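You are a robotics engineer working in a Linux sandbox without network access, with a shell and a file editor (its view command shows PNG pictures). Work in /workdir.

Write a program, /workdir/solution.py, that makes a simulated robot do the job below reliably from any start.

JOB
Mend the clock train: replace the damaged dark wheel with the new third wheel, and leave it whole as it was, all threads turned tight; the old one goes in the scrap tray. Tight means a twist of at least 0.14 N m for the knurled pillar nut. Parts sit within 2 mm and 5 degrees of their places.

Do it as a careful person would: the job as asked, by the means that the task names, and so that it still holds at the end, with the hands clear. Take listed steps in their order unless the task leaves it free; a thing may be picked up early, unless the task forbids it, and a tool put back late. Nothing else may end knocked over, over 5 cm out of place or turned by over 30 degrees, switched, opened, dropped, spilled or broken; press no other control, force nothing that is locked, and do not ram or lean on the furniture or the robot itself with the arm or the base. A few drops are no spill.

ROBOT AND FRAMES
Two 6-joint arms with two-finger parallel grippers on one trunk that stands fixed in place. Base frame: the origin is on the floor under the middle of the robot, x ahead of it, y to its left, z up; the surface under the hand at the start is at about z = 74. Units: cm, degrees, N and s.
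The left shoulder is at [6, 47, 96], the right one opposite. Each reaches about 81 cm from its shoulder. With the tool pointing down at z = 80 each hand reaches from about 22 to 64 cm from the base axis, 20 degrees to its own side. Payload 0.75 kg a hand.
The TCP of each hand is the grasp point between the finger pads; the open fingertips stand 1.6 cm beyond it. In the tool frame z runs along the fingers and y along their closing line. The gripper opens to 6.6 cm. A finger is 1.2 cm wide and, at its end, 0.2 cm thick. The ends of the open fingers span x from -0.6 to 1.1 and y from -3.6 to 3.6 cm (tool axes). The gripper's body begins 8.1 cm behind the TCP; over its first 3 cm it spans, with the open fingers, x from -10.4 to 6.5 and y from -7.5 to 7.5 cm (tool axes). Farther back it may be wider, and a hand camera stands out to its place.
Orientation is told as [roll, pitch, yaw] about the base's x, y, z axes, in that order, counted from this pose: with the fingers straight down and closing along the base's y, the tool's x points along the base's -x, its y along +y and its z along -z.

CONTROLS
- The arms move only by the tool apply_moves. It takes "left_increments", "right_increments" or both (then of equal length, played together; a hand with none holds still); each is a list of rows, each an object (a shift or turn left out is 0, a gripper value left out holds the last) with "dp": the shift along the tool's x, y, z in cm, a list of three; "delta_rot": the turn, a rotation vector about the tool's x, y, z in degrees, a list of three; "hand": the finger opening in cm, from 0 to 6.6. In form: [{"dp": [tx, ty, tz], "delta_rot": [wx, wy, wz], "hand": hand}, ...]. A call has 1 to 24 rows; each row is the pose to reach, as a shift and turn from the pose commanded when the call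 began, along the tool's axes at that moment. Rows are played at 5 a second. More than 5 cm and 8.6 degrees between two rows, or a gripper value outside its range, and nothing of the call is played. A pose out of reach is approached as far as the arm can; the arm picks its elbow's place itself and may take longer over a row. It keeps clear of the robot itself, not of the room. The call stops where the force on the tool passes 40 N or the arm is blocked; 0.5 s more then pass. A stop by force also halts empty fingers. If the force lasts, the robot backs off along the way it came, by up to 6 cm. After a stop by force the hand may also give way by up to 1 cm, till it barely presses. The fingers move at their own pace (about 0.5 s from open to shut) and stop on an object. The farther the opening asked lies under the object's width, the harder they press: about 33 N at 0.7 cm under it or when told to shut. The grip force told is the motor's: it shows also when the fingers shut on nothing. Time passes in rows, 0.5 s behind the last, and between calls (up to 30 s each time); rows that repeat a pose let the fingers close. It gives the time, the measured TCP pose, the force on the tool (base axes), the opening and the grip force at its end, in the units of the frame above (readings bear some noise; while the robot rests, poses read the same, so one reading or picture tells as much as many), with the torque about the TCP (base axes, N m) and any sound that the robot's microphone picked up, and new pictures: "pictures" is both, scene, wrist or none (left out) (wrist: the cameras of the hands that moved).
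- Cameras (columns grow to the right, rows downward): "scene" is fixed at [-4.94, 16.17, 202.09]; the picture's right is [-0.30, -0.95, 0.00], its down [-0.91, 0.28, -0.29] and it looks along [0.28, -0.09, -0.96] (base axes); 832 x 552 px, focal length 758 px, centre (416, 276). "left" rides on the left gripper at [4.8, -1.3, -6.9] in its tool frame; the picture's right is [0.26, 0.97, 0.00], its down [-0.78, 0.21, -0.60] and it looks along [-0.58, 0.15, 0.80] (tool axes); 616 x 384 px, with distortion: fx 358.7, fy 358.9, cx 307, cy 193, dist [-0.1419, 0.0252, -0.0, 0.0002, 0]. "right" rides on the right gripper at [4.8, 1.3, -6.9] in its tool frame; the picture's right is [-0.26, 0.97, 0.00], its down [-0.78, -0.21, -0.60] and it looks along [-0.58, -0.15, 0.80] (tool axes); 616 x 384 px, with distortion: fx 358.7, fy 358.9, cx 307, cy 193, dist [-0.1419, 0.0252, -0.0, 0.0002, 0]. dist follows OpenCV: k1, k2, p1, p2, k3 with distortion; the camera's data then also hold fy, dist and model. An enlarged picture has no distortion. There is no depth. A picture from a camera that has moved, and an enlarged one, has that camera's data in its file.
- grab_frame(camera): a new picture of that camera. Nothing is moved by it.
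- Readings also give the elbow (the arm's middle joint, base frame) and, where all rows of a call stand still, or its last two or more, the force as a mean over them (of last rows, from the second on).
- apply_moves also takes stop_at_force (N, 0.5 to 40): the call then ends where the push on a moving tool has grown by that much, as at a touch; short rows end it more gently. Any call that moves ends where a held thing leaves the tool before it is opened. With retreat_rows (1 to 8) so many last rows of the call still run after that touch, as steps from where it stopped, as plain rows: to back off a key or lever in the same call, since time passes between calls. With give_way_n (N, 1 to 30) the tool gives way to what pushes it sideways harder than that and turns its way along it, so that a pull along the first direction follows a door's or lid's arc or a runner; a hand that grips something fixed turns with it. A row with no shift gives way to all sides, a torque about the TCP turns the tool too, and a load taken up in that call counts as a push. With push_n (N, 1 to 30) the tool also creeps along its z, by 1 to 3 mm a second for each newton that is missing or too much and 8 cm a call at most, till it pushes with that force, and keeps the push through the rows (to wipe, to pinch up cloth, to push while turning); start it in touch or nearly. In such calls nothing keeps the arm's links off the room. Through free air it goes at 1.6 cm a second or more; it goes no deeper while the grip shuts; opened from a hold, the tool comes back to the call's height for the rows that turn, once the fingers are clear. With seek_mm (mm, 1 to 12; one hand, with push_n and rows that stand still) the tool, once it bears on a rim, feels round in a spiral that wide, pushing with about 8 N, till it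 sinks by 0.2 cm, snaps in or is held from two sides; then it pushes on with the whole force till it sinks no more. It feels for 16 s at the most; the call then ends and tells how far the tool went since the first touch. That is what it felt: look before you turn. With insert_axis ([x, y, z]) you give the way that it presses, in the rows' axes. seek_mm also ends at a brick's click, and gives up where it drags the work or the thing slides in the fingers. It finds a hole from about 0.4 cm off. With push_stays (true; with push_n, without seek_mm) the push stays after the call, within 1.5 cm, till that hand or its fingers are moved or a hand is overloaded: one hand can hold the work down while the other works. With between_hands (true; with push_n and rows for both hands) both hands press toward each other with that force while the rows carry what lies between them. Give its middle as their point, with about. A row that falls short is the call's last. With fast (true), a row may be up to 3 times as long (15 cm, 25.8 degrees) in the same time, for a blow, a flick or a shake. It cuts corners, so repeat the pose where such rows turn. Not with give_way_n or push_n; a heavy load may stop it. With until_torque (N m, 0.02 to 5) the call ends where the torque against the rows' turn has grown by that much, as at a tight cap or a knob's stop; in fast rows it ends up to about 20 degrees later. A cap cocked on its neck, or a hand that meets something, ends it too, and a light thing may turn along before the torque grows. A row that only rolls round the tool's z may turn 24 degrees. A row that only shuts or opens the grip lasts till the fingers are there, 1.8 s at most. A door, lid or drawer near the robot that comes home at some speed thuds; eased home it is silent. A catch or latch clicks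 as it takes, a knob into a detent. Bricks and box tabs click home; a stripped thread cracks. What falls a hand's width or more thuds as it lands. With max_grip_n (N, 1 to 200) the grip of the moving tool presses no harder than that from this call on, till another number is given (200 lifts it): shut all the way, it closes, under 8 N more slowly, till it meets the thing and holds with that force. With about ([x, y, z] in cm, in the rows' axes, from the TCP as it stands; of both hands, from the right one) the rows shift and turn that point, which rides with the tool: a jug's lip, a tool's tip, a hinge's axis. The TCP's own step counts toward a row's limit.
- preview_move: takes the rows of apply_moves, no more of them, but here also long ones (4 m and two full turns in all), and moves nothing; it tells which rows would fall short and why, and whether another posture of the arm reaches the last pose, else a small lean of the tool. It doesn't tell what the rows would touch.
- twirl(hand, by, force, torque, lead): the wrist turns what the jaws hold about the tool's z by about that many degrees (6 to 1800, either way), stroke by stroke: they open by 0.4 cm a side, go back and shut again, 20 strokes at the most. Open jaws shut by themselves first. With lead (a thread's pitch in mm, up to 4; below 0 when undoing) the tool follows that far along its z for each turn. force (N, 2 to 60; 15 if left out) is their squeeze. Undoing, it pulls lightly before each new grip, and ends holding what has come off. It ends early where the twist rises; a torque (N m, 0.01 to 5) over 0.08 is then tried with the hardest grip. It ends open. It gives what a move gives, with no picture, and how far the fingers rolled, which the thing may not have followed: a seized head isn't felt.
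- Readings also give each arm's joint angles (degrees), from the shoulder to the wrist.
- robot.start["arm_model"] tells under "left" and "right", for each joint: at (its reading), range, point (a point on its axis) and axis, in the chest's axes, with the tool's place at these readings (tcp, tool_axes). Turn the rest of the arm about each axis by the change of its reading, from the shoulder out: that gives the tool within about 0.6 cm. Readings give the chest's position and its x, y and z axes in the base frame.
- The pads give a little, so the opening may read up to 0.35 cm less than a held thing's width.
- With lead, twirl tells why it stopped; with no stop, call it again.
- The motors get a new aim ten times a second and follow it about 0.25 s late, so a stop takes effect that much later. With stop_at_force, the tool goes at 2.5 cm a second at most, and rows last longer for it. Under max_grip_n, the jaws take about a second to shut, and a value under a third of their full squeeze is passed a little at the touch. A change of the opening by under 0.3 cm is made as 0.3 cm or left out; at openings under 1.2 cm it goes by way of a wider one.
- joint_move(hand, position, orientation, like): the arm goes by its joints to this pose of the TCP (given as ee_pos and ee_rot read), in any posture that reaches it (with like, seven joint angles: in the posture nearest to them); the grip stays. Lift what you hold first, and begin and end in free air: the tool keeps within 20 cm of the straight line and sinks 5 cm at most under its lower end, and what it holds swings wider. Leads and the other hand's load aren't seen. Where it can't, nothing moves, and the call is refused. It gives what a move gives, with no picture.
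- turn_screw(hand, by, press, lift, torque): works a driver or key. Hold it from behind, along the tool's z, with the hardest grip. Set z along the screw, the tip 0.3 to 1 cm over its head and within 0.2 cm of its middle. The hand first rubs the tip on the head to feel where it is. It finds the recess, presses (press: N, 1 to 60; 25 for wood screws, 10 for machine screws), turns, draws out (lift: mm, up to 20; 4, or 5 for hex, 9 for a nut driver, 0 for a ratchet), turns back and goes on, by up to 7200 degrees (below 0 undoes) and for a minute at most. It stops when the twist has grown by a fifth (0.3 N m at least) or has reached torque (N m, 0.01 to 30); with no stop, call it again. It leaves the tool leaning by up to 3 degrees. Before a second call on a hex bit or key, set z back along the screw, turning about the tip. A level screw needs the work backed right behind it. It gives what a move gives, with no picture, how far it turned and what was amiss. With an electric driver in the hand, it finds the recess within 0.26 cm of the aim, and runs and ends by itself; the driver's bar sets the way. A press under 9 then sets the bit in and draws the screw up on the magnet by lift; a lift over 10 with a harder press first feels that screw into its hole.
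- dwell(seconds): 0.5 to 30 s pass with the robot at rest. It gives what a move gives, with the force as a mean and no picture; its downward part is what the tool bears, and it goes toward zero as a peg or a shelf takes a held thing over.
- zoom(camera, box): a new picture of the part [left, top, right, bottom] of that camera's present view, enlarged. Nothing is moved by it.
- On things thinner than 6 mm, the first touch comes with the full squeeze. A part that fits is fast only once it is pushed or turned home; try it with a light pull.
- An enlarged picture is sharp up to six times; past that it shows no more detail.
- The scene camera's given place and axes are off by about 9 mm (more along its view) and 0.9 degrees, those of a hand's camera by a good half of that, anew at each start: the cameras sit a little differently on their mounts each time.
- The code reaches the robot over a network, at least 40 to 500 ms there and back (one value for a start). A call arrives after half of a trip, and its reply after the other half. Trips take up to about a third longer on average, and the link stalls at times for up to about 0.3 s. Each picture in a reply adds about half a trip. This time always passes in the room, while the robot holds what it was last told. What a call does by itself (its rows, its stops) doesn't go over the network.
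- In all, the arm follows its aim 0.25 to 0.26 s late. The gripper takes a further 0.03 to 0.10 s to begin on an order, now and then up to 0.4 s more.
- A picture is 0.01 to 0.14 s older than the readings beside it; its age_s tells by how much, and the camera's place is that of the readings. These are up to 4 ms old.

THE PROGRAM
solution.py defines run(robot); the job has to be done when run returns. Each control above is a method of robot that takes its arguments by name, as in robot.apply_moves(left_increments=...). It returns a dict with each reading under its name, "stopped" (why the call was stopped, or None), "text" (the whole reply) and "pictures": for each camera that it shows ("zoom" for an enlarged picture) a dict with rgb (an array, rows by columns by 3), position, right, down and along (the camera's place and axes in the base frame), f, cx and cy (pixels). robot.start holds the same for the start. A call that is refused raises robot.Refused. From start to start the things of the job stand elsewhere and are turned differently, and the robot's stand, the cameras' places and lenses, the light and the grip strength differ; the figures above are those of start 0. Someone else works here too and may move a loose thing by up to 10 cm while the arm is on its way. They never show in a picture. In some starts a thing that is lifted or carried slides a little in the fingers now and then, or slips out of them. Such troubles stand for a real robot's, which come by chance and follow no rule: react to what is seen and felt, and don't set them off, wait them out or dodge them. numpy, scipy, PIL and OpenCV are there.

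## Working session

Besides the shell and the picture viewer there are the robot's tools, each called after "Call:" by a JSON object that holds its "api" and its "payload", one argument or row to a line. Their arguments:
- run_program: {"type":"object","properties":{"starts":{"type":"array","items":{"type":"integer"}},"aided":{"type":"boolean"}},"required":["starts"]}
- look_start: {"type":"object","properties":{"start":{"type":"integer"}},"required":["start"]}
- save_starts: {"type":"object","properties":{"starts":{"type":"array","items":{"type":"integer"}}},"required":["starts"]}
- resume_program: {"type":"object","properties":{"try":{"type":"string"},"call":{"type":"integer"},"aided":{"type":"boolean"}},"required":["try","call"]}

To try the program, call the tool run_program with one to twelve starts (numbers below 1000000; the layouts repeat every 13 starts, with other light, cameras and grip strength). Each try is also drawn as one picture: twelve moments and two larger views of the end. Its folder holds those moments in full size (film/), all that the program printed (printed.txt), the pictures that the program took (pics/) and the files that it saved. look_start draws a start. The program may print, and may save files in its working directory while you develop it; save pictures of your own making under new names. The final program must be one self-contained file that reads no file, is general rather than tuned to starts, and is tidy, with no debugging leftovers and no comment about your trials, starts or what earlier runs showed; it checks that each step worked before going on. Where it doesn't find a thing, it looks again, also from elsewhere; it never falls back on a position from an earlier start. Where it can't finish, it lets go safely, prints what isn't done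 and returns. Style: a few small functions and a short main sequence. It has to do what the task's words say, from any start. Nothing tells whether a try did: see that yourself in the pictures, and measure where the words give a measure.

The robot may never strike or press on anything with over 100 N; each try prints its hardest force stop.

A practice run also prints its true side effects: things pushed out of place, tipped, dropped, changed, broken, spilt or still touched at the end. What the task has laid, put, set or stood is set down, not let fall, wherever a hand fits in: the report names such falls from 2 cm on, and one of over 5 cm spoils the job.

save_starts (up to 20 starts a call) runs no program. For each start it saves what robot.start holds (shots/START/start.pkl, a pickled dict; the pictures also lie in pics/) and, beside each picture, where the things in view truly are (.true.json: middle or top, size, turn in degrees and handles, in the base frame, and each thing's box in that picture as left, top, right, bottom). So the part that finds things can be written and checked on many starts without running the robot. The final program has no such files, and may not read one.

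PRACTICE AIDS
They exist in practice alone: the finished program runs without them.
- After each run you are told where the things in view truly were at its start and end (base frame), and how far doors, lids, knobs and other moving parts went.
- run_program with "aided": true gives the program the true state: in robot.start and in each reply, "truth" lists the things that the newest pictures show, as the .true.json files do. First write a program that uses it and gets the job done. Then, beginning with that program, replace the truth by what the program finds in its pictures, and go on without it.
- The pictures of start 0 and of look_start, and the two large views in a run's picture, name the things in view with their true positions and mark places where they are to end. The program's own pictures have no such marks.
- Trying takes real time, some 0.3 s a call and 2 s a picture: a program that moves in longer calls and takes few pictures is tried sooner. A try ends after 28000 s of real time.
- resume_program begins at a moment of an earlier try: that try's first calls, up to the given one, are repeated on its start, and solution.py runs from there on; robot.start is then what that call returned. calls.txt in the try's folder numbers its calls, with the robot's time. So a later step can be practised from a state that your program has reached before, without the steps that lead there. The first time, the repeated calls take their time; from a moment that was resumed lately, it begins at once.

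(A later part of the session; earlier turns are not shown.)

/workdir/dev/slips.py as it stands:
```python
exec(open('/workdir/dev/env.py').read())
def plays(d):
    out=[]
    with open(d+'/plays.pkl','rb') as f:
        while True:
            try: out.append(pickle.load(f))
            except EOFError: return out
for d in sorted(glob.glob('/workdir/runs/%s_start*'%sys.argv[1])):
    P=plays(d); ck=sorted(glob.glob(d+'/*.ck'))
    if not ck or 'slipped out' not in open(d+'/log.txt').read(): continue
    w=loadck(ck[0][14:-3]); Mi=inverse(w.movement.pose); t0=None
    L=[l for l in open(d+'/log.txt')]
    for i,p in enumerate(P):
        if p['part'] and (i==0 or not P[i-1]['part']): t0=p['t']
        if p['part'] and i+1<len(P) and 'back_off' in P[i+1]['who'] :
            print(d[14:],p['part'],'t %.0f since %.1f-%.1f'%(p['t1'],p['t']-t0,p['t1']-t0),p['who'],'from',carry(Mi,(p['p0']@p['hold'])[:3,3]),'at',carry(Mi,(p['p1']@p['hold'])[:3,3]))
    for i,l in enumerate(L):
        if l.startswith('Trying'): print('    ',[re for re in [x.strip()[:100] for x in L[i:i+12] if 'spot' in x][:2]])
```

```bash
cd /workdir; cat src/70_plan.py src/80_steps.py src/90_main.py
```

```text
# ---------------------------------------------------------------- planning
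# A hold is (its effort, hand, lean, height): one way to have a part in the fingers, whatever the spin.

HOVER, SPARES, STEADY_BEND = 4., (1.25, .5, 0), 40


def effort(hand, poses):
    """How awkward a tool pose, or each of several, is for an arm; infinite out of its reach."""
    slack = hand.chain.slack(poses)
    twist = wrap(bearing(poses[..., :3, 1].T) - 90 - bearing((poses[..., :3, 3] - hand.chain.shoulder).T))
    lean, roll = np.degrees([np.arccos(-poses[..., 2, 2].clip(-1, 1)), np.arcsin(np.abs(poses[..., 2, 1]).clip(0, 1))])
    return np.where(slack > .5, lean / 40 + (twist / 110) ** 2 + roll / 15 + np.maximum(0, 4 - slack) / 3, np.inf)


def sweep(relief, hand, nut, lean):
    """The first and the last spin of the widest stroke that a hand can give a nut; a stretched arm would be unsteady."""
    outward = bearing(carry(inverse(nut.seat), hand.chain.shoulder)) + 180
    runs = [[outward]]
    for spin in outward + np.arange(-160, 161, 5):
        if relief.allows(hand, nut.seat @ nut.grasp(spin, lean), nut.opening, bend=STEADY_BEND):
            runs[-1].append(spin)
        else:
            runs.append([spin + 5])
    widest = max(runs, key=len)
    return widest[min(1, len(widest) - 1)], widest[-1]


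def seat_poses(relief, hand, part, hold):
    """The tool poses that put a held part on its seat, each with its effort, the easiest first."""
    poses = np.array([part.seat @ spun(spin) @ inverse(hold) for spin in part.seat_spins])
    efforts = effort(hand, poses) + part.blindness(poses)
    for index in np.argsort(efforts):
        if efforts[index] < np.inf and relief.workable(hand, poses[index], part, part.lift):
            yield efforts[index], poses[index]


def fitting_holds(shop, part):
    """The holds in which a part can be taken from its seat or put on it."""
    holds, relief = [], shop.relief(part)
    for hand in shop.hands:
        for rank, lean in enumerate(part.leans):
            if isinstance(part, Nut):
                first, last = sweep(relief, hand, part, lean)
                midway = effort(hand, part.seat @ part.grasp((first + last) / 2, lean))
                efforts = [600 / (last - first) + lean / 25 + midway] if last - first > 35 else []
            else:
                efforts = [next(seat_poses(relief, hand, part, inverse(part.grasp(spin, lean))), [np.inf])[0] + rank / 2
                           for spin in part.spins[:2]]
            holds += [(min(efforts), hand, lean, None)] if min(efforts, default=np.inf) < np.inf else []
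    if not holds:
        raise Failed(f'the seat of the {part.name} is out of reach')
    return sorted(holds, key=lambda hold: hold[0])


def all_holds(shop, part):
    ways = [(lean, None) for lean in part.leans] + list(part.other_holds)
    return [(0, hand, *way) for hand in shop.hands for way in ways]


def grasps(relief, part, pose, holds, spins):
    """Each hold and grasp with which a part can be taken from a pose, the easiest first."""
    options = [(hold, part.grasp(spin, *hold[2:])) for hold in holds for spin in spins]
    efforts = [hold[0] + effort(hold[1], pose @ grasp) for hold, grasp in options]
    for index in np.argsort(efforts):
        hold, grasp = options[index]
        if efforts[index] < np.inf and relief.workable(hold[1], pose @ grasp, part, part.lift if part.fitted and pose is part.pose else HOVER):
            yield hold, grasp


def lying_poses(shop, relief, part, in_tray):
    """All poses in which a part could be laid in the tray, or on free mat; and the drawbacks of each."""
    bench, poses, drawbacks = shop.bench, [], []
    free = np.insert(bench.places[::6, ::6][relief.room[::6, ::6] > 1], 2, TABLE, axis=1)
    places = carry(shop.tray.pose, [UP * shop.tray.floor]) if in_tray else free
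    for azimuth in bearing(shop.movement.pose[:3, 0]) + np.arange(0, 360, 15):
        room = bench.read(relief.room, places[:, None] + carry(spun(azimuth), part.footprint)).min(1) + in_tray
        poses += [spun(azimuth, place) @ part.rests[0] for place in places[room > .6]]
        drawbacks += list((1 / room.clip(.6, 4) + np.linalg.norm(places - part.seat[:3, 3], axis=1) / 20)[room > .6])
    return np.reshape(poses, (-1, 4, 4)), np.array(drawbacks)


def resting_pose(shop, hand, part, grasp, holds, spare):
    """Where a hand best lays a part: on the mat, for one of the holds to take it again; without any, in the tray."""
    relief = shop.relief(part, spare)
    lying, drawbacks = lying_poses(shop, relief, part, not holds)
    takers = [(extra, other, lying @ part.grasp(half, *way)) for extra, other, *way in holds for half in (0, 180)]
    later = np.array([extra + effort(other, poses) for extra, other, poses in takers] or [0 * drawbacks])
    poses = np.concatenate([lying @ part.tipping(grasp) @ spun(half - yaw_of(grasp)) for half in (0, 180)])
    poses[:, 2, 3] += np.clip(TABLE - carry(poses @ grasp, finger_points(part.opening)[:60])[..., 2].min(1), 0, 1.7)
    efforts = effort(hand, poses @ grasp) + np.tile(drawbacks + later.min(0), 2)
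    order = np.argsort(efforts)[:np.isfinite(efforts).sum()]
    for batch in np.array_split(order, len(order) // 200 + 1):
        batch = batch[relief.clears(poses[batch] @ grasp, part.opening)]
        places = batch % max(len(lying), 1)
        clear = [relief.clears(taken[places], part.opening) & (cost[places] < later.min(0)[places] + 1.5)
                 for (_, _, taken), cost in zip(takers, later)]
        for index in batch[np.any(clear, 0)][:20] if holds else batch:
            if relief.workable(hand, poses[index] @ grasp, part, HOVER) and (
                    not holds or any(grasps(relief, part, lying[index % len(lying)], holds, (0, 180)))):
                return poses[index]
    return None


def first_move(shop, part, holds, next_holds):
    """A hand and grasp, of the holds, with which a part can be taken; and a pose to lay it in for the next holds."""
    for spare in SPARES:
        useless = []
        for hold, grasp in grasps(shop.relief(part, 0 if part.fitted else min(spare, .5)), part, part.pose, holds, part.spins):
            pose = None if hold in useless else resting_pose(shop, hold[1], part, grasp, next_holds, spare)
            if pose is not None:
                return hold[1], grasp, pose
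            useless.append(hold)
    raise Failed(f'the {part.name} cannot be taken from where it is')


def last_move(shop, hand, holds):
    """The pose in which a hand is to lay its part, and the grasp; at a pinch it is laid askew, or for any hold."""
    part, grasp = hand.part, inverse(hand.hold)
    options = [(grasp, holds, spare) for spare in SPARES]
    options += [(grasp @ swung(np.eye(4), FINGERTIP, (0, tilt, 0)), holds, 0) for tilt in (5, -5, 10, -10)]
    for grasp, takers, spare in options + [(grasp, all_holds(shop, part), 0)]:
        pose = resting_pose(shop, hand, part, grasp, takers, spare)
        if pose is not None:
            return pose, grasp
    raise Failed(f'there is no place to lay the {part.name}')


# ---------------------------------------------------------------- taking and laying down

def find_near(shop, hand, part, hover):
    """The pose of a loose part as a hand sees it from behind its pose over it, else from either side; or None."""
    place, gap, relief = part.middle(part.pose), part.opening + 2.5, shop.relief(part)
    back = shifted(hover, hover[:3, 2] * [-1, -1, 0] * part.step_back)
    sides = [swung(shifted(hover, -3 * hover[:3, 2]), place, UP * yaw) for yaw in (25, -25)]
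    for pose in [back if relief.allows(hand, back, gap) else hover] + [pose for pose in sides if relief.allows(hand, pose, gap)]:
        shop.travel(hand, pose, gap)
        seen = shop.spot(hand.unhidden(shop.look(hand)), part, place, 4)
        if seen is not None:
            return seen
    return None


def approach(shop, hand, part, grasp):
    """Brings the open fingers over a part and looks; gives the grasp as it then is, or None to plan anew."""
    planned = part.pose @ grasp
    hover = shifted(planned, UP * HOVER)
    if part.fitted:
        shop.come_over(hand, part, hover, part.opening)
        shop.look(hand)
        return grasp
    seen = find_near(shop, hand, part, hover)
    part.pose = shop.search(part) if seen is None else seen
    grasp = min((spun(spin) @ grasp for spin in part.spins), key=lambda g: np.abs(difference(part.pose @ g, planned)).sum())
    miss = difference(part.pose @ grasp, planned)
    near = seen is not None and np.linalg.norm(miss[:3]) < 3 and np.linalg.norm(miss[3:]) < 20
    return grasp if near and shop.relief(part, -.25).workable(hand, part.pose @ grasp, part, HOVER) else None


def close_on(hand, part, grasp):
    """Lowers the fingers round a part and shuts them; tells whether they have it."""
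    goal = shifted(part.pose @ grasp, -UP * part.dig * part.fitted)
    hand.line(shifted(goal, UP * 2.5), speed=2, gap=part.opening)
    hand.line(goal, speed=1, free=False)
    hand.settle(goal, across=.12, height=.1, tries=3)
    if part.dig and not part.fitted:
        hand.line(shifted(goal, -UP * part.dig), speed=.2, free=False)
    hand.grip(0)
    if abs(hand.gap - part.width + .07) > .25:
        hand.grip(part.opening)
        hand.line(shifted(goal, UP * HOVER))
        return False
    hand.seize(part, grasp)
    return True


def take(shop, hand, part, grasp):
    """Lifts a part just clear of its place; tells whether the hand has it."""
    grasp = approach(shop, hand, part, grasp)
    if grasp is None or not close_on(hand, part, grasp):
        return False
    if part.fitted and isinstance(part, Nut):
        unscrew(shop, hand, part)
    else:
        hand.line(shifted(hand.pose, UP * 1.5), speed=.5)
    if part.fitted and isinstance(part, Wheel):
        shop.lift(hand, part.lift - 1.5)
    part.fitted = False
    return True


def sink(hand, goal, heights, push=3.):
    """Goes down toward a pose, height by height, till the tool bears on something; tells whether it did."""
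    hand.line(shifted(goal, UP * heights[0]), speed=1, free=False)
    unloaded = hand.force[2]
    for height in heights[1:]:
        hand.line(shifted(goal, UP * height), speed=.3, free=False)
        if hand.force[2] - unloaded > push:
            return True
    return False


def let_go(shop, hand, part, pose, gap):
    part.pose, hand.part = pose, None
    hand.relax()
    hand.grip(gap)
    shop.lift(hand, HOVER)


def place_is_free(shop, view, part, pose):
    """Whether a view shows the tray, or bare mat, where a part is to lie."""
    place, tray = part.middle(pose), shop.tray
    if tray.holds(place):
        return refine(shop.masked(view, tray), tray.shape, tray.pose, tray.pose, [.3] * 3 + [1] * 3).support > .75
    return view.share(carry(spun(bearing(pose[:3, 0]), (*place[:2], TABLE)), part.footprint), 'mat') > .85


def lay(shop, hand, holds):
    """Sets the held part down on the mat, for one of the holds to take it again; without any, in the tray."""
    part = hand.part
    for last_try in (False, False, True):
        pose, grasp = last_move(shop, hand, holds)
        shop.travel(hand, shifted(pose @ grasp, UP * HOVER))
        if place_is_free(shop, hand.unhidden(shop.look(hand)), part, pose) or last_try:
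            break
        shop.review([shop.tray] + shop.loose_parts())
    sink(hand, pose @ grasp, np.r_[.7, .15:-.9:-.25])
    let_go(shop, hand, part, shop.grounded(part, pose, UP), max(part.opening, 3))
    seen = shop.spot(hand.unhidden(shop.look(hand)), part, part.middle(part.pose), 4)
    part.pose = part.pose if seen is None else seen


def bring(shop, part, next_holds):
    """Lays a part on the mat so that one of the next holds can take it; without any, in the tray."""
    for _ in range(5):
        hand, grasp, pose = first_move(shop, part, (fitting_holds if part.fitted else all_holds)(shop, part), next_holds)
        if take(shop, hand, part, grasp):
            shop.travel(hand, shifted(pose @ grasp, UP * HOVER))
            hand.gauge(shop.look(hand))
            return lay(shop, hand, next_holds)
    raise Failed(f'the {part.name} could not be picked up')


def fetch(shop, part):
    """Takes a loose part in a hold in which it can be fitted, if need be after laying it elsewhere; gives the hand."""
    holds = fitting_holds(shop, part)
    for _ in range(7):
        options = (option for spare in SPARES[1:] for option in grasps(shop.relief(part, spare), part, part.pose, holds, part.spins))
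        hold, grasp = next(options, (None, None))
        if hold is None:
            bring(shop, part, holds)
        elif take(shop, hold[1], part, grasp):
            shop.lift(hold[1], HOVER - 1.5)
            hold[1].gauge(shop.look(hold[1]))
            return hold[1]
    raise Failed(f'the {part.name} could not be picked up')


# ---------------------------------------------------------------- fitting

PECKS = [(0, 0), (0, 0), (.12, 0), (-.12, 0), (0, .12), (0, -.12), (.22, .1), (-.22, -.1), (.22, -.1), (-.22, .1)]


def line_up(shop, hand, seat, across):
    """Brings the held part just over a seat, after a last look; gives the tool's pose with the part on it."""
    part = hand.part
    hand.line(shifted(seat, UP * (part.entry + .7)) @ inverse(hand.hold), speed=1.5)
    hand.gauge(shop.look(hand))
    goal = seat @ inverse(hand.hold)
    hand.settle(shifted(goal, UP * (part.entry + .45)), hand.hold[:3, 3], across, height=.2, twist=part.twist)
    return goal


def peck(shop, hand, seat):
    """Sinks the held part toward a seat; gives how high over the seat it comes to bear."""
    sink(hand, line_up(shop, hand, seat, .05), np.arange(hand.part.entry + .2, -.25, -.22), 4)
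    return (hand.pose @ hand.hold - seat)[2, 3]


def find_holes(shop, hand, seat):
    """Lowers the held wheel or bridge, here and there, till it goes in; tells whether it did.

    The camera tells little of how far off the part is. The first touch beside the hole makes up for that.
    """
    part = hand.part
    ways = np.array([heading(yaw_of(hand.pose) + quarter) for quarter in (0, 90)])
    for count, offset in enumerate(PECKS):
        rise = peck(shop, hand, shifted(seat, offset @ ways))
        if rise < .3:
            return True
        if count == 0 and abs(rise - part.entry) < .35:
            sight_line = hand.pose[:3, :3] @ (hand.hold - hand.mount)[:3, 3]
            seat = shifted(seat, sight_line * (rise - part.entry) / sight_line[2])
        hand.line(shifted(hand.pose, UP * (part.entry + .5 - rise)), speed=.5, free=False)
    return False


def find_stud(shop, hand, seat):
    """Feels the held nut onto its stud; tells whether it seems to sit there. The arm yields outward as it presses."""
    nut, inward = hand.part, unit((hand.chain.shoulder - seat[:3, 3]) * [1, 1, 0])
    goal = line_up(shop, hand, shifted(seat, .15 * inward), .08)
    hand.line(shifted(goal, UP * (nut.entry + .1)), speed=.3, free=False)
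    hand.play([hand.aim] * 2, push_n=5, seek_mm=4, insert_axis=(-hand.reading[2, :3]).tolist())
    miss = (hand.pose @ hand.hold - seat)[:3, 3]
    return np.linalg.norm(miss[:2]) < .55 and -.35 < miss[2] < nut.entry


def insert(shop, hand):
    """Lowers the held part till it is in its hole or on its studs, and keeps hold of it; tells whether it went in."""
    part = hand.part
    goal = next(seat_poses(shop.relief(part, -.25), hand, part, hand.hold), (None, None))[1]
    if goal is None:
        return False
    seat, aside = goal @ hand.hold, part.sidestep * shop.movement.pose[:3, 0]
    shop.come_over(hand, part, shifted(goal, aside + UP * part.lift))
    hand.gauge(shop.look(hand))
    hand.line(shifted(seat, aside + UP * (part.entry + 1.2)) @ inverse(hand.hold), speed=1.5)
    if (find_stud if isinstance(part, Nut) else find_holes)(shop, hand, seat):
        return True
    shop.lift(hand, part.lift - (hand.pose @ hand.hold - seat)[2, 3])
    return False


def fit(shop, part):
    """Fetches a loose part and puts it in its place; a nut is turned tight."""
    for _ in range(3):
        hand = fetch(shop, part)
        if insert(shop, hand) and (not isinstance(part, Nut) or screw_on(shop, hand, part)):
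            let_go(shop, hand, part, part.seat, part.opening)
            part.fitted = True
            return
        lay(shop, hand, fitting_holds(shop, part))
    raise Failed(f'the {part.name} does not go into its place')


# ---------------------------------------------------------------- threads

class Wrench:
    """A hand that turns a nut on its stud, stroke by stroke."""
    EASY_GRIP = 1.7

    def __init__(self, shop, hand, nut):
        self.shop, self.hand, self.nut, self.misses = shop, hand, nut, 0
        self.lean = min(nut.leans, key=lambda lean: abs(lean - angle(hand.pose[:3, 2], -UP)))
        self.ends = sweep(shop.relief(nut), hand, nut, self.lean)
        hand.part, nut.fitted, nut.undone = None, True, np.clip(nut.undone, 0, nut.TURNS)

    @property
    def spin(self):
        return self.ends[0] + (yaw_of(inverse(self.nut.seat) @ self.hand.pose) - self.ends[0] + 15) % 360 - 15

    def pose(self, spin):
        return self.nut.seated @ self.nut.grasp(spin, self.lean)

    def offset(self):
        """How far the pads are off their place on the nut, in the tool's frame."""
        return carry(inverse(self.pose(self.spin)) @ self.hand.pose, FINGERTIP) - FINGERTIP

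    def grips(self):
        return abs(self.hand.gap - self.nut.width) < .4

    def swing(self, start, by, climb, gap, pace=None, **options):
        """Sets the fingers to a gap, then turns a pose round the stud as it climbs; tells whether it got there."""
        hand, path = self.hand, [self.hand.joints]
        for share in np.linspace(0, 1, int(abs(by) / (pace or (12 if self.lean else 23))) + 2)[1:]:
            pose = shifted(swung(start, self.nut.seat[:3, 3], UP * by * share), UP * climb * share)
            path.append(hand.joints_for(pose, path[-1]))
            if path[-1] is None:
                raise Failed(f'the {self.nut.name} is out of reach')
        aims = hand.aims_along(path, 1.5)
        return hand.play([hand.aim] + aims + aims[-1:], gap, fast=True, **options)

    def set_on(self, spin):
        self.hand.settle(self.pose(spin), across=.2, height=.2, twist=3, tries=4)
        if np.linalg.norm(self.offset()) > .45:
            self.start_over()

    def start_over(self):
        """Lifts the fingers clear of a nut that they have missed, looks, and lowers them round it again."""
        self.misses += 1
        if self.misses > 2:
            raise Lost(f'the fingers get no hold on the {self.nut.name}')
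        hand, spin = self.hand, np.clip(self.spin, *self.ends)
        hand.line(shifted(hand.pose, UP * 2), speed=1, free=False)
        hand.line(shifted(self.pose(spin), UP * 2.2), speed=1, free=False, gap=self.nut.opening)
        self.shop.look(hand)
        hand.line(self.pose(spin), speed=1, free=False)
        self.set_on(spin)

    def go_back(self, spin):
        """Swings the open fingers to a spin."""
        self.swing(self.pose(self.spin), spin - self.spin, 0, self.nut.opening)
        self.set_on(spin)

    def stroke(self, spin, gap=0, press=0., **options):
        """Grips the nut and turns it to a spin, following its thread; tells whether it got there.

        The pads may roll off a nut that resists. They are then set round it again.
        """
        hand, nut, first = self.hand, self.nut, self.spin
        start = shifted(self.pose(first) @ frame(position=self.offset() * [1, 0, 1]), -UP * press)
        done = self.swing(start, spin - first, (spin - first) / 360 * nut.PITCH, gap, **options)
        if not self.grips():
            self.start_over()
            return False
        self.misses, nut.undone = 0, nut.undone + (self.spin - first) / 360
        hand.feel(FINGERTIP, nut.middle(nut.seated))
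        return done

    def comes_off(self):
        """Pulls at the nut, if it is gripped. If that lifts it off its stud, it is in the hand from then on."""
        hand, nut, start = self.hand, self.nut, self.hand.pose
        for pull in (.8, 1.4, 2) if self.grips() else ():
            hand.line(shifted(start, UP * pull), speed=.7, free=False)
            risen = carry(hand.pose - start, FINGERTIP)[2]
            if not self.grips():
                self.start_over()
                return False
            if hand.force[2] < -9:
                break
            if risen > .5:
                nut.fitted, nut.undone, nut.pose = False, nut.TURNS, shifted(nut.seated, UP * risen)
                hand.seize(nut, nut.grasp(self.spin, self.lean))
                return True
        hand.line(start, free=False)
        return False

    def run_down(self):
        """Turns the nut down with an easy grip till it meets the bridge."""
        for _ in range(int(10 * 360 / np.ptp(self.ends))):
            self.go_back(self.ends[1])
            free = self.stroke(self.ends[0], self.EASY_GRIP, until_torque=.1)
            if self.nut.undone < (-1.5 if free else .5):
                return

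    def tighten(self, twist):
        """Turns on slowly with the full grip; tells whether the twist came up so far before the pads slipped."""
        self.go_back(min(self.spin + 40, self.ends[1]))
        return not self.stroke(self.spin - 40, pace=2.5, until_torque=twist) and self.grips()


def unscrew(shop, hand, nut):
    """Undoes the gripped nut till a pull lifts it off its stud, and keeps hold of it."""
    wrench = Wrench(shop, hand, nut)
    hand.feel(FINGERTIP, nut.middle(nut.seated))
    if wrench.ends[1] - wrench.spin > 120:
        wrench.stroke(wrench.spin + 80)
    for _ in range(int(13 * 360 / np.ptp(wrench.ends))):
        wrench.stroke(wrench.ends[1])
        if nut.undone > nut.TURNS - .1 and wrench.comes_off():
            return
        wrench.go_back(wrench.ends[0])
    raise Failed(f'the {nut.name} does not come off')


def screw_on(shop, hand, nut):
    """Turns the nut, which rests on its stud, down and tight. If its thread does not take, it stays in the hand."""
    wrench = Wrench(shop, hand, nut)
    wrench.stroke(min(wrench.spin + 40, wrench.ends[1]), press=.2)
    wrench.stroke(wrench.ends[0], press=.2)
    if wrench.comes_off():
        return False
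    for twist in [np.clip(.009 * hand.squeeze, .17, .24)] + [.15] * 4:
        wrench.run_down()
        if wrench.tighten(twist):
            return True
    print(f'The {nut.name} is turned as far as the pads hold, but its twist is not confirmed.')
    return True


# ---------------------------------------------------------------- the job

def list_parts(shop):
    """The nuts, the bridge, the escape wheel and the damaged wheel in the order in which they come out; the new wheel."""
    movement = shop.movement
    shop.parts = [Nut(f'{end} pillar nut', x, movement, (x, 0, NUT_SEAT)) for end, x in zip(('first', 'second'), PILLARS)]
    shop.parts += [Bridge('train bridge', 'bridge', movement, (0, 0, BRIDGE_SEAT)), Wheel('escape wheel', 'escape', movement),
                   Wheel('damaged wheel', 'third', movement, 'dark'), Wheel('new wheel', 'third', movement)]
    new = shop.parts[-1]
    new.fitted, new.pose = False, None
    new.pose = shop.search(new)
    return shop.parts


def take_out(shop, part):
    bring(shop, part, fitting_holds(shop, part))


def scrap(shop, part):
    """Lays a part in the tray and looks whether it is there."""
    for _ in range(3):
        bring(shop, part, [])
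        shop.review([shop.tray, part])
        if shop.tray.holds(part.middle(part.pose)):
            return
    raise Failed(f'the {part.name} does not stay in the tray')


def back_off(shop):
    """Opens the hand that is at work, and lifts it clear."""
    hand = shop.busy
    hand.part = None
    hand.grip(max(hand.gap + 1, 2) if hand.gap < 3 else hand.gap)
    hand.line(shop.raised(hand, hand.pose, 86), speed=1.5, free=False)


def persist(shop, step, part):
    """Does a step; where the part slips away, finds it again and begins anew."""
    for _ in range(3):
        try:
            return step(shop, part)
        except Lost as trouble:
            print(f'Trying again: {trouble}.')
            back_off(shop)
            part.fitted = False
            try:
                part.pose = shop.search(part)
            except Failed:
                part.fitted, part.pose = True, part.seated
    raise Failed(f'the {part.name} keeps slipping away')


def leave_off(shop):
    """Lays down what is held, and takes the hand out of the way."""
    hand = shop.busy
    if hand and hand.part:
        hand.line(shop.raised(hand, hand.pose, 86), speed=1.5, free=False)
        lay(shop, hand, all_holds(shop, hand.part))
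    elif hand:
        back_off(shop)
    shop.park()


def run(robot):
    shop, undone = Workshop(robot), ['find the parts and mend the train']
    try:
        shop.survey()
        first_nut, second_nut, bridge, escape, damaged, new = list_parts(shop)
        steps = [(take_out, part) for part in (first_nut, second_nut, bridge, escape)] + [(scrap, damaged)]
        steps += [(fit, part) for part in (new, escape, bridge, second_nut, first_nut)]
        undone = [f'{step.__name__.replace("_", " ")} the {part.name}' for step, part in steps]
        for step, part in steps:
            persist(shop, step, part)
            undone.pop(0)
        shop.park()
    except (Failed, robot.Refused) as trouble:
        print(f'Stopped: {trouble}. Not done: {", ".join(undone) or "park the hand"}.')
        with contextlib.suppress(Failed, robot.Refused):
            leave_off(shop)
```

```bash
cd /workdir; python3 dev/slips.py '0[23][0-9]' 2>&1 | tail -40; tail -40 runs/038_start44/log.txt | cut -c1-200
```

```text
Traceback (most recent call last):
  File "/workdir/dev/slips.py", line 9, in <module>
    P=plays(d); ck=sorted(glob.glob(d+'/*.ck'))
  File "/workdir/dev/slips.py", line 4, in plays
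    with open(d+'/plays.pkl','rb') as f:
         ~~~~^^^^^^^^^^^^^^^^^^^^^
FileNotFoundError: [Errno 2] No such file or directory: '/workdir/runs/020_start11/plays.pkl'
  sight k3 l t 421.1 False [-0. -0. -0. -0. -0.  0.] sup 0.00 n 0 sd [0.19 0.29 0.18]
  spot k4 second pillar nut True [27.01  8.21 75.5 ] az 95 tilt 90 sup 0.68 n 27 cpu 0.1
  settle False [ 0.  -0.8  0.9] [-1.43 -0.58 -0.24] dt 2.7
  rest l spare 1.25 None  cpu 0.2
  rest l spare 1.25 None  cpu 0.2
  rest l spare 0.5 None  cpu 0.2
  rest l spare 0.5 None  cpu 0.2
  rest l spare 0 None  cpu 0.2
  rest l spare 0 None  cpu 0.2
  rest l spare 0 [ 28.5  -14.5   75.07] tool tilt 34 slack 6.0 cpu 0.1
  sight k5 l t 435.0 False [-0. -0. -0. -0. -0.  0.] sup 0.00 n 0 sd [0.19 0.28 0.18]
  spot k6 second pillar nut True [27.22  8.26 75.44] az 100 tilt 90 sup 0.68 n 28 cpu 0.1
  settle False [ 0.01 -0.75  0.83] [-1.39 -0.35 -0.55] dt 2.8
  rest l spare 1.25 None  cpu 0.2
  rest l spare 1.25 None  cpu 0.2
  rest l spare 0.5 None  cpu 0.2
  rest l spare 0.5 None  cpu 0.2
  rest l spare 0 None  cpu 0.2
  rest l spare 0 None  cpu 0.2
  rest l spare 0 [ 28.5  -14.5   75.07] tool tilt 34 slack 6.0 cpu 0.1
  sight k7 l t 449.7 False [-0. -0. -0. -0. -0.  0.] sup 0.00 n 0 sd [0.19 0.29 0.18]
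  spot k8 second pillar nut True [27.36  8.29 75.52] az 160 tilt 90 sup 0.67 n 32 cpu 0.1
Traceback (most recent call last):
  File "solution.py", line 2019, in run
    try: test(Count(robot))
         ~~~~^^^^^^^^^^^^^^
  File "solution.py", line 2086, in test
    lay(w, hand, fitting_holds(w, nut)); az = bearing(nut.pose[:3, 2]); place, yaw, tilt = true_place(w, nut)
    ~~~^^^^^^^^^^^^^^^^^^^^^^^^^^^^^^^^
  File "solution.py", line 1564, in lay
    pose, grasp = last_move(shop, hand, holds)
                  ~~~~~~~~~^^^^^^^^^^^^^^^^^^^
  File "solution.py", line 1464, in last_move
    for grasp, takers, spare in options + [(grasp, all_holds(shop, part), 0)]:
                                                   ~~~~~~~~~^^^^^^^^^^^^
  File "solution.py", line 1399, in all_holds
    ways = [(lean, None) for lean in part.leans] + list(part.other_holds)
                                     ^^^^^^^^^^
AttributeError: 'NoneType' object has no attribute 'leans'
CRASH
```

```bash
cd /workdir; cat dev/t_common.py; cat dev/t11.py; sed -n 1,200p dev/t13.py; cat dev/sum.py
```

```text
import pickle, time
np.set_printoptions(precision=2, suppress=True, linewidth=200)
class Count:
    def __init__(s, robot, n=0): s.__dict__.update(r=robot, n=n, start=robot.start, Refused=robot.Refused, last=robot.start, truth={})
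    def __getattr__(s, k):
        f = getattr(s.r, k)
        def g(**kw):
            s.n += 1; r = f(**kw)
            if 'time' in r: s.last = r
            if 'pictures' in r and r['pictures']: s.truth = r.get('truth', [])
            x = [l for l in r['text'].split('\n') if not l.startswith(('left', 'right', 'chest', 'time'))]
            if 'first touch: ' in r['text']: s.went = eval(r['text'].split('first touch: ')[1].split(']')[0] + ']')
            if x and k not in ('grab_frame', 'zoom'): print('   >>', ' | '.join(x).replace('; the commanded pose is now the measured one', '')[:200])
            return r
        return g
class Pk(pickle.Pickler):
    def persistent_id(s, o):
        if isinstance(o, Count): return 'robot'
        if isinstance(o, (Fit, View)): return 'none'
        if isinstance(o, type) and o.__name__ in globals() and globals()[o.__name__] is o and o.__module__ == Hand.__module__: return 'cls:' + o.__name__
def checkpoint(robot, name, obj):
    with open(name + '.ck', 'wb') as f: Pk(f).dump((robot.n, obj))
    print('CHECKPOINT', name, 'call', robot.n, 't', robot.last['time'])
def restore(robot, path):
    class U(pickle.Unpickler):
        def persistent_load(s, i): return robot if i == 'robot' else None if i == 'none' else globals()[i[4:]]
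    robot.n, obj = U(open('/workdir/runs/' + path + '.ck', 'rb')).load()
    for o in [obj] + obj.hands: o.__dict__.setdefault('gains', np.ones(3))
    return obj
KEEP = [0]
def keep(tag, view, **k):
    KEEP[0] += 1
    pickle.dump(dict(tag=tag, rgb=view.rgb.astype(np.uint8), valid=view.valid, f=view.f, centre=view.centre, vpose=view.pose, **k), open('k%03d_%s.pkl' % (KEEP[0], tag), 'wb'))
    return KEEP[0]
def tr(robot, *names): return [(*t['centre'], t['yaw'], t['tilt']) for t in robot.truth if any(n in t['name'] for n in names) and 'centre' in t]
def trp(h, part):
    T = tr(h.robot, *short(part)); c = part.middle(h.pose @ h.hold); W = h.robot.W if 'W' in h.robot.__dict__ else None
    if not T or W is None: return ''
    t = min(T, key=lambda t: np.linalg.norm(carry(W, t[:3]) - c)); return 'err(tool) %s tilt %s' % (h.pose[:3, :3].T @ (carry(W, t[:3]) - c), t[4])
def short(p): return {'new': ['third'], 'damaged': ['damaged'], 'escape': ['escape'], 'train': ['bridge']}.get(p.name.split()[0], ['nut'])
def wrapm(owner, name):
    def deco(w):
        f = getattr(owner, name) if not isinstance(owner, dict) else owner[name]
        def g(*a, **k): return w(f, *a, **k)
        if isinstance(owner, dict): owner[name] = g
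        else: setattr(owner, name, g)
    return deco
FITS = []
@wrapm(Fit, '__init__')
def _(f, s, *a, **k): f(s, *a, **k); FITS.append(s); del FITS[:-8]
@wrapm(Hand, 'sight')
def _(f, h, view, shape):
    FITS.clear(); before = h.pose; ok = f(h, view, shape); fit = max(FITS, key=lambda e: e.merit)
    n = keep('look', view, side=h.side, pose=h.pose, mount=h.mount, gap=h.gap, hold=h.hold, part=h.part and h.part.name, solids=shape.solids, truth=h.robot.truth)
    print('  sight k%d' % n, h.side[0], 't', h.robot.last['time'], ok, difference(h.pose, before), 'sup %.2f n %d' % (fit.support, fit.count), 'sd', np.sqrt(np.diag(fit.doubt))[:3]); return ok
@wrapm(Hand, 'find_mount')
def _(f, h, views):
    FITS.clear(); before = h.mount; ok = f(h, views); print('  mount', h.side, ok, difference(h.mount, before), 'sup %.2f' % max(e.support for e in FITS)); return ok
@wrapm(Hand, 'gauge')
def _(f, h, view, *a):
    FITS.clear(); before = h.hold; ok = f(h, view, *a); fit = max(FITS, key=lambda e: e.merit) if FITS else None; P = h.pose @ h.hold
    print('  gauge', ok, difference(h.hold, before), 'at', h.hold[:3, 3], 'sup %.2f n %d' % (fit.support, fit.count) if fit else '', 'tilt %.1f' % angle(P[:3, 2], UP), trp(h, h.part)); return ok
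@wrapm(Workshop, 'spot')
def _(f, w, view, thing, place, *a):
    FITS.clear(); t = time.process_time(); pose = f(w, view, thing, place, *a); fit = max(FITS, key=lambda e: e.merit)
    n = keep('spot', view, name=thing.name, place=place, fitpose=fit.pose, others=[s.solids for s in w.others(thing)], truth=w.robot.truth)
    print('  spot k%d' % n, thing.name, pose is not None, thing.middle(fit.pose), 'az %.0f tilt %.0f' % (bearing(fit.pose[:3, 2 if 'wheel' in thing.name else 0]), angle(fit.pose[:3, 2], UP)), 'sup %.2f n %d cpu %.1f' % (fit.support, fit.count, time.process_time() - t)); return pose
def state(h, tag, G=None, P=FINGERTIP):
    print(tag, 't', h.robot.last['time'], carry(h.pose, P) - (0 if G is None else carry(G, P)), 'gap', h.gap, h.squeeze, 'F', h.force, 'T', h.torque)
@wrapm(globals(), 'peck')
def _(f, w, h, seat):
    r = f(w, h, seat); v = h.picture(); n = keep('peck', v, side=h.side, pose=h.pose, mount=h.mount, gap=h.gap, hold=h.hold, part=h.part.name, seat=seat, truth=h.robot.truth)
    print(' PECK k%d' % n, 'aim', carry(inverse(h.part.seat), seat[:3, 3]), 'is', carry(inverse(h.part.seat), (h.pose @ h.hold)[:3, 3]), 'rise %.2f' % r, trp(h, h.part)); return r
@wrapm(Hand, 'settle')
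def _(f, h, goal, point=FINGERTIP, *a, **k):
    t = h.robot.last['time']; r = f(h, goal, point, *a, **k); print('  settle', r, carry(h.pose, point) - carry(goal, point), difference(h.pose, goal)[3:], 'dt %.1f' % (h.robot.last['time'] - t)); return r
@wrapm(Wrench, 'stroke')
def _(f, s, *a, **k):
    h = s.hand; off = s.offset()
    try: return f(s, *a, **k)
    finally: print('   stroke t', h.robot.last['time'], 'undone %.2f J3 %.0f' % (s.nut.undone, h.joints[2]), off, s.offset(), 'F', h.force, 'Tz', h.torque[2], h.gap, h.squeeze, getattr(h, 'felt', ''))
@wrapm(Wrench, 'comes_off')
def _(f, s):
    b = s.hand.pose; log = []; line = s.hand.line
    def spy(*a, **k): line(*a, **k); log.append('%.2f/%.0fN' % (carry(s.hand.pose - b, FINGERTIP)[2], s.hand.force[2]))
    s.hand.line = spy
    try: r = f(s)
    finally: del s.hand.line
    print('   pull', r, log); return r
@wrapm(Wrench, 'start_over')
def _(f, s): print('   START OVER', s.offset(), s.hand.gap); f(s)
@wrapm(Wrench, 'tighten')
def _(f, s, twist):
    near = lambda: (s.hand.picture(), min(tr(s.hand.robot, 'nut') or [(0, 0)], key=lambda t: np.linalg.norm(t[:2] - s.nut.seat[:2, 3])))[1]
    b = near(); r = f(s, twist); print('   tighten', r, '%.2f' % twist, 'T', s.hand.torque, 'axial %.2f' % (s.hand.torque @ -s.hand.pose[:3, 2]), b, near()); return r
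@wrapm(globals(), 'persist')
def _(f, w, step, part):
    print('==', step.__name__, part.name, 't', w.robot.last['time'], time.strftime('%H:%M')); f(w, step, part); checkpoint(w.robot, '%s%d' % (step.__name__, w.parts.index(part)), w)
@wrapm(globals(), 'fetch')
def _(f, w, part):
    h = w.busy if w.busy and w.busy.part is part else f(w, part); checkpoint(w.robot, 'held%d' % w.parts.index(part), w); return h
main = run
def go_on(robot, path, steps):
    w = restore(robot, path)
    for step, i in steps: persist(w, step, w.parts[i])
    w.park()
FITS_ALL = [(fit, i) for i in (5, 3, 2, 1, 0)]
@wrapm(Hand, 'feel')
def _(f, h, point, place):
    b = h.pose; m = (place - carry(b, point)) @ b[:3, 1]; f(h, point, place); h.felt = '%.2f>%.2f' % (m, (place - carry(h.pose, point)) @ b[:3, 1])
@wrapm(Hand, 'play')
def _(f, h, aims, *a, **k):
    if 'seek_mm' not in k: return f(h, aims, *a, **k)
    out = unit((h.part.seat[:3, 3] - h.chain.shoulder) * [1, 1, 0]); B = np.array([out, np.cross(UP, out), UP])
    where = lambda: B @ (h.pose @ h.hold - h.part.seat)[:3, 3]
    print(' SEEK from', where(), 'F', h.force, 'lag', (h.aim - h.joints)[:3]); t = h.robot.last['time']; h.robot.went = None
    r = f(h, aims, *a, **k); h.robot.grab_frame(camera=h.side)
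    print('   touch', where() - B @ h.robot.went if h.robot.went else None, 'end', where(), 'dt %.1f' % (h.robot.last['time'] - t), 'stopped', not r, 'F', h.force, trp(h, h.part)); return r
@wrapm(Hand, 'stay')
def _(f, h):
    p, t = h.pose, h.robot.last['time']; f(h); print('   stay', difference(h.pose, p)[:3], 'dt %.1f' % (h.robot.last['time'] - t), 'F', h.force)

def logged(test):
    def run(robot):
        import traceback, sys
        with open('log.txt', 'w', buffering=1) as f, contextlib.redirect_stdout(f):
            try: test(Count(robot))
            except Exception: traceback.print_exc(file=f); print('CRASH')
        print(*[l[:150] for l in open('log.txt') if l.startswith(('CRASH', 'Stopped', 'Trying', 'LOST'))])
    return run
@wrapm(globals(), 'list_parts')
def _(f, w):
    b = [t for t in w.robot.start.get('truth', []) if t['name'] == 'train bridge']
    if b: w.robot.W = w.movement.pose @ inverse(spun(b[0]['yaw'], (*b[0]['centre'][:2], 74)))
    return f(w)
@wrapm(globals(), 'resting_pose')
def _(f, w, h, part, grasp, holds, spare):
    t = time.process_time(); p = f(w, h, part, grasp, holds, spare)
    print('  rest', h.side[0], 'spare', spare, None if p is None else part.middle(p), '' if p is None else 'tool tilt %.0f slack %.1f' % (angle((p @ grasp)[:3, 2], -UP), h.chain.slack(p @ grasp)), 'cpu %.1f' % (time.process_time() - t)); return p
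PLAYS = []
@wrapm(Hand, 'play')
def _(f, h, aims, *a, **k):
    import sys
    names = []; fr = sys._getframe()
    while fr:
        if fr.f_code.co_name not in ('g', '_', 'play', 'follow'): names.append(fr.f_code.co_name)
        fr = fr.f_back
    rec = dict(side=h.side, t=h.robot.last['time'], aim0=h.aim, q0=h.joints, aims=np.array(aims), lag=h.lag.copy(), p0=h.pose, F0=h.force, part=h.part and h.part.name, gap=a[0] if a else k.get('gap'), opts=list(k), who=names[:3], hold=h.hold)
    try: return f(h, aims, *a, **k)
    finally:
        rec.update(aim1=h.aim, q1=h.joints, p1=h.pose, F1=h.force, T1=h.torque, stopped=h.reply.get('stopped'), t1=h.robot.last['time'])
        with open('plays.pkl', 'ab') as out: pickle.dump(rec, out)
run = logged(main)
def true_place(w, part):
    w.overview(); T = tr(w.robot, *short(part)); W = w.movement.pose @ inverse(spun(-90, (38.5, -6, 74)))
    if not T: return part.middle(part.pose), None, None
    t = min(T, key=lambda t: np.linalg.norm(carry(W, t[:3]) - part.middle(part.pose))); return carry(W, t[:3]), t[3], t[4]
def drag_test(w, hand, part, point, way, press, lean=0):
    before = true_place(w, part); top = carry(part.pose, point)
    goal = tool_pose(top, bearing(way) + 90, lean, FINGERTIP)
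    goal = min((tool_pose(top, bearing(way) + q, lean, FINGERTIP) for q in (90, -90)), key=lambda g: effort(hand, g))
    w.travel(hand, shifted(goal, UP * HOVER), 0); w.look(hand)
    hand.line(shifted(goal, UP * 1), speed=1); hand.settle(shifted(goal, UP * .7), across=.12)
    f0 = hand.force; hit = sink(hand, goal, np.r_[.5, .15:-1.5:-.2], press); state(hand, 'pressed %s' % hit, goal)
    low = hand.chain.forward(hand.aim - hand.lag.mean(0))[0]; deep = (low - hand.reading)[2, 3]
    hand.line(shifted(hand.pose, way), speed=.4, free=False) if 0 else None
    start = shifted(hand.pose, UP * deep)
    path = hand.straight(start, shifted(start, way), hand.joints_for(start, hand.joints))
    hand.play([hand.aim_at(q, hand.joints) for q in np.linspace(hand.joints_for(start, hand.joints), path[-1], 8)]); state(hand, 'dragged', goal)
    w.lift(hand, HOVER); after = true_place(w, part)
    print('LOST drag', part.name[:5], press, 'deep %.2f' % deep, 'way', way[:2], 'moved', (after[0] - before[0])[:2], after[1] - before[1], after[2])
    part.pose = shifted(part.pose, (after[0] - before[0]) * [1, 1, 0]); w.review([part])
def pictures(w, hand, part, tag):
    place = part.middle(part.pose); view = w.overview(); keep(tag + 'S', w.close_up(view, place), truth=w.robot.truth, place=place, ppose=part.pose)
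    out = bearing(place - hand.chain.shoulder)
    for yaw, lean in ((0, 0), (60, 20), (-70, 30), (0, -30)):
        pose = tool_pose(place + UP * 4, out + yaw, lean, FINGERTIP); pose = shifted(pose, pose[:3, 2] * [-5, -5, 0])
        if w.relief(part).allows(hand, pose, 5.8):
            w.travel(hand, pose, 5.8); keep(tag + 'H', hand.unhidden(w.look(hand)), truth=w.robot.truth, place=place, ppose=part.pose)
def test(robot):
    w = restore(robot, '035_start44/side'); bridge = w.parts[2]; nut = w.parts[1]
    right = [h for h in w.hands if h.side == 'right'][0]; left = [h for h in w.hands if h.side == 'left'][0]
    rests = [frame(turn([0, 90, 0]), (-.7, 0, 1.08)), frame(turn([0, 180, 0]), (0, 0, 1.4))]
    spot0 = Workshop.spot
    for lean, tip, tag in ((123, 157, 'over'),):
        holds = [(0, h, way * lean, None if lean < 45 else .8) for h in w.hands for way in (1, -1) for lean in (108, 123)]
        def tipping(grasp):
            tipped = swung(np.eye(4), UP * .7, (0, tip, 0)); return shifted(tipped, -UP * carry(tipped, Nut.feet)[:, 2].min())
        nut.tipping = tipping; nut.seen_in = lambda *a: None
        for _ in range(4):
            hand, grasp, pose = first_move(w, nut, holds, fitting_holds(w, nut))
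            if take(w, hand, nut, grasp): break
        Workshop.spot = lambda w, v, t, p, r: t.pose if t is nut else spot0(w, v, t, p, r)
        lay(w, hand, fitting_holds(w, nut)); az = bearing(nut.pose[:3, 2]); place, yaw, tilt = true_place(w, nut)
        print('LOST', tag, 'laid at', nut.middle(nut.pose), 'is', place, yaw, tilt, 'az %.0f' % az)
        nut.pose = spun(az, (*place[:2], 74)) @ rests[tag == 'over']; del nut.tipping, nut.seen_in
        pictures(w, hand, nut, tag); w.park(); checkpoint(robot, tag, w)
run = logged(test)
"""Short summary of a batch: python3 dev/sum.py RUN"""
import sys,glob,re
for d in sorted(glob.glob(f'/workdir/runs/{int(sys.argv[1]):03d}_start*')):
    out=[]; L=open(d+'/log.txt').read().split('\n')
    for l in L:
        if l.startswith('== '): w=l.split(); out.append(f'\n  [{w[1][:4]} {w[2]} {float(w[-2]):.0f} {w[-1]}]' if w[2]=='first' and 'take' in w[1] or w[2]=='new' else f'[{w[1][:4]} {w[2]} {float(w[-2]):.0f}]')
        elif 'PECK' in l: out.append('p'+re.search(r'rise (\S+)',l)[1])
        elif l.startswith('   touch'): out.append('seek'+re.sub(r'\s+',' ',l.split('end ')[1].split(' stopped')[0]))
        elif 'gauge False' in l: out.append('g!')
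        elif 'sight' in l and 'False' in l: out.append('s!')
        elif 'spot' in l and 'False' in l: out.append('o!')
        elif 'tighten' in l: out.append('T' if 'True' in l else 'T!')
        elif l.startswith('   pull'): out.append('off' if 'True' in l else 'held')
        elif 'heard' in l: out.append('<'+l.split('heard: ')[1].split('|')[0].strip()+'>')
        elif l.startswith(('Trying','Stopped','CRASH')): out.append('**'+l[:110]+'**')
    print(d.split('/')[-1],*out)
```

```bash
cd /workdir; ls runs/038_start44 runs/038_start44/film; head -20 runs/038_start44/log.txt | cut -c1-170; python3 dev/slips.py '03[01]' | cut -c1-220
```

```text
runs/038_start44:
calls.txt
film
film.png
k001_look.pkl
k002_spot.pkl
k003_look.pkl
k004_spot.pkl
k005_look.pkl
k006_spot.pkl
k007_look.pkl
k008_spot.pkl
log.txt
pics
plays.pkl
printed.txt
solution.py

runs/038_start44/film:
00_408s.png
01_408s.png
02_408s.png
03_430s.png
04_430s.png
05_430s.png
06_430s.png
07_430s.png
08_430s.png
09_450s.png
10_450s.png
11_450s.png
  rest l spare 1.25 None  cpu 0.2
  rest l spare 1.25 None  cpu 0.2
  rest l spare 1.25 None  cpu 0.2
  rest l spare 0.5 None  cpu 0.2
  rest l spare 0.5 None  cpu 0.2
  rest l spare 0.5 [ 28.5  -14.5   75.07] tool tilt 34 slack 6.0 cpu 0.1
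  sight k1 l t 415.5 False [-0.01 -0.   -0.01 -0.01 -0.01  0.01] sup 0.00 n 0 sd [0.19 0.33 0.18]
  spot k2 second pillar nut True [26.91  8.02 75.11] az 110 tilt 90 sup 0.71 n 28 cpu 0.1
  rest l spare 1.25 None  cpu 0.2
  rest l spare 1.25 None  cpu 0.2
  rest l spare 0.5 None  cpu 0.2
  rest l spare 0.5 None  cpu 0.2
  rest l spare 0 None  cpu 0.2
  rest l spare 0 None  cpu 0.2
  rest l spare 0 [ 28.5  -14.5   75.07] tool tilt 34 slack 6.0 cpu 0.1
  sight k3 l t 421.1 False [-0. -0. -0. -0. -0.  0.] sup 0.00 n 0 sd [0.19 0.29 0.18]
  spot k4 second pillar nut True [27.01  8.21 75.5 ] az 95 tilt 90 sup 0.68 n 27 cpu 0.1
  settle False [ 0.  -0.8  0.9] [-1.43 -0.58 -0.24] dt 2.7
  rest l spare 1.25 None  cpu 0.2
  rest l spare 1.25 None  cpu 0.2
030_start31 train bridge t 241 since 1.7-3.9 ['line', 'lift', 'take'] from [ 0.01 -0.07  8.73] at [ 0.04 -0.24 11.65]
     ['spot k17 train bridge False [31.46 -7.18 74.2 ] az -94 tilt 0 sup 0.76 n 253 cpu 0.5', 'spot k18 train bridge False [31.35 -8.51 74.29] az 86 tilt 0 sup 0.57 n 190 cpu 0.5']
030_start38 train bridge t 248 since 0.0-2.8 ['line', 'take', 'bring'] from [-0.   0.   7.6] at [-0.05 -0.01  8.79]
     ['spot k17 train bridge False [72.14 26.43 74.23] az -180 tilt 0 sup 0.30 n 94 cpu 0.5', 'spot k18 train bridge False [64.51 18.36 74.12] az 75 tilt 0 sup 0.19 n 65 cpu 0.5']
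030_start39 train bridge t 572 since 3.3-7.5 ['travel', 'come_over', 'insert'] from [  0.5  -12.26   3.9 ] at [ 0.64 -5.91 12.07]
     ['spot k68 train bridge True [30.42  2.64 73.9 ] az -65 tilt 2 sup 0.84 n 262 cpu 0.5', 'spot k70 train bridge True [30.02  2.95 75.26] az -64 tilt 3 sup 0.74 n 195 cpu 0.4']
030_start41 first pillar nut t 684 since 0.0-3.6 ['travel', 'lay', 'fit'] from [-8.92 -0.21 10.8 ] at [ -2.4  -12.84   4.06]
     ['spot k71 first pillar nut False [25.82  9.17 74.7 ] az 0 tilt 0 sup 0.10 n 5 cpu 0.1', 'spot k72 first pillar nut False [ 68.3  -25.34  74.7 ] az -0 tilt 0 sup 0.28 n 13 cpu 0.1']
     ['spot k85 first pillar nut False [25.77  9.22 74.69] az 0 tilt 0 sup 0.10 n 5 cpu 0.1', 'spot k86 first pillar nut False [ 68.29 -25.38  74.69] az -0 tilt 0 sup 0.27 n 13 cpu 0.1']
031_start43 second pillar nut t 225 since 0.0-7.4 ['travel', 'lay', 'bring'] from [8.7  0.06 9.49] at [ 12.91 -11.11  11.92]
     ['spot k13 second pillar nut False [18.96  4.75 74.68] az 0 tilt 0 sup 0.36 n 16 cpu 0.1', 'spot k14 second pillar nut False [57.17  8.53 74.63] az 0 tilt 0 sup 0.25 n 11 cpu 0.1']
031_start47 train bridge t 307 since 1.9-4.5 ['line', 'lift', 'take'] from [0.02 0.02 8.62] at [ 0.13 -0.01 11.6 ]
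     ['spot k18 train bridge False [ 65.68 -20.3   74.19] az -143 tilt 0 sup 0.22 n 76 cpu 0.5', 'spot k19 train bridge False [ 65.76 -20.3   74.1 ] az -143 tilt 0 sup 0.23 n 76 cpu 0.6']
031_start54 train bridge t 359 since 3.4-7.8 ['travel', 'lay', 'bring'] from [ 0.37  0.01 11.13] at [  7.71 -10.28  13.63]
     ['spot k19 train bridge True [41.75 -9.09 74.15] az -133 tilt 0 sup 0.77 n 214 cpu 0.5']
031_start55 train bridge t 447 since 2.8-5.7 ['travel', 'come_over', 'insert'] from [14.48  9.73  4.44] at [12.67  9.63 12.72]
031_start55 train bridge t 468 since 1.6-3.5 ['line', 'lift', 'take'] from [14.52  9.67  1.47] at [14.6   9.69  4.14]
     ['spot k49 train bridge True [ 46.64 -28.64  73.63] az -131 tilt 1 sup 0.77 n 251 cpu 0.6', 'spot k51 train bridge True [ 46.87 -27.9   74.45] az -132 tilt 0 sup 0.86 n 197 cpu 0.4']
     ['spot k52 train bridge True [ 46.65 -28.43  73.61] az -131 tilt 1 sup 0.78 n 253 cpu 0.6', 'spot k54 train bridge True [ 46.9  -27.73  74.33] az -131 tilt 1 sup 0.81 n 208 cpu 0.5']
```

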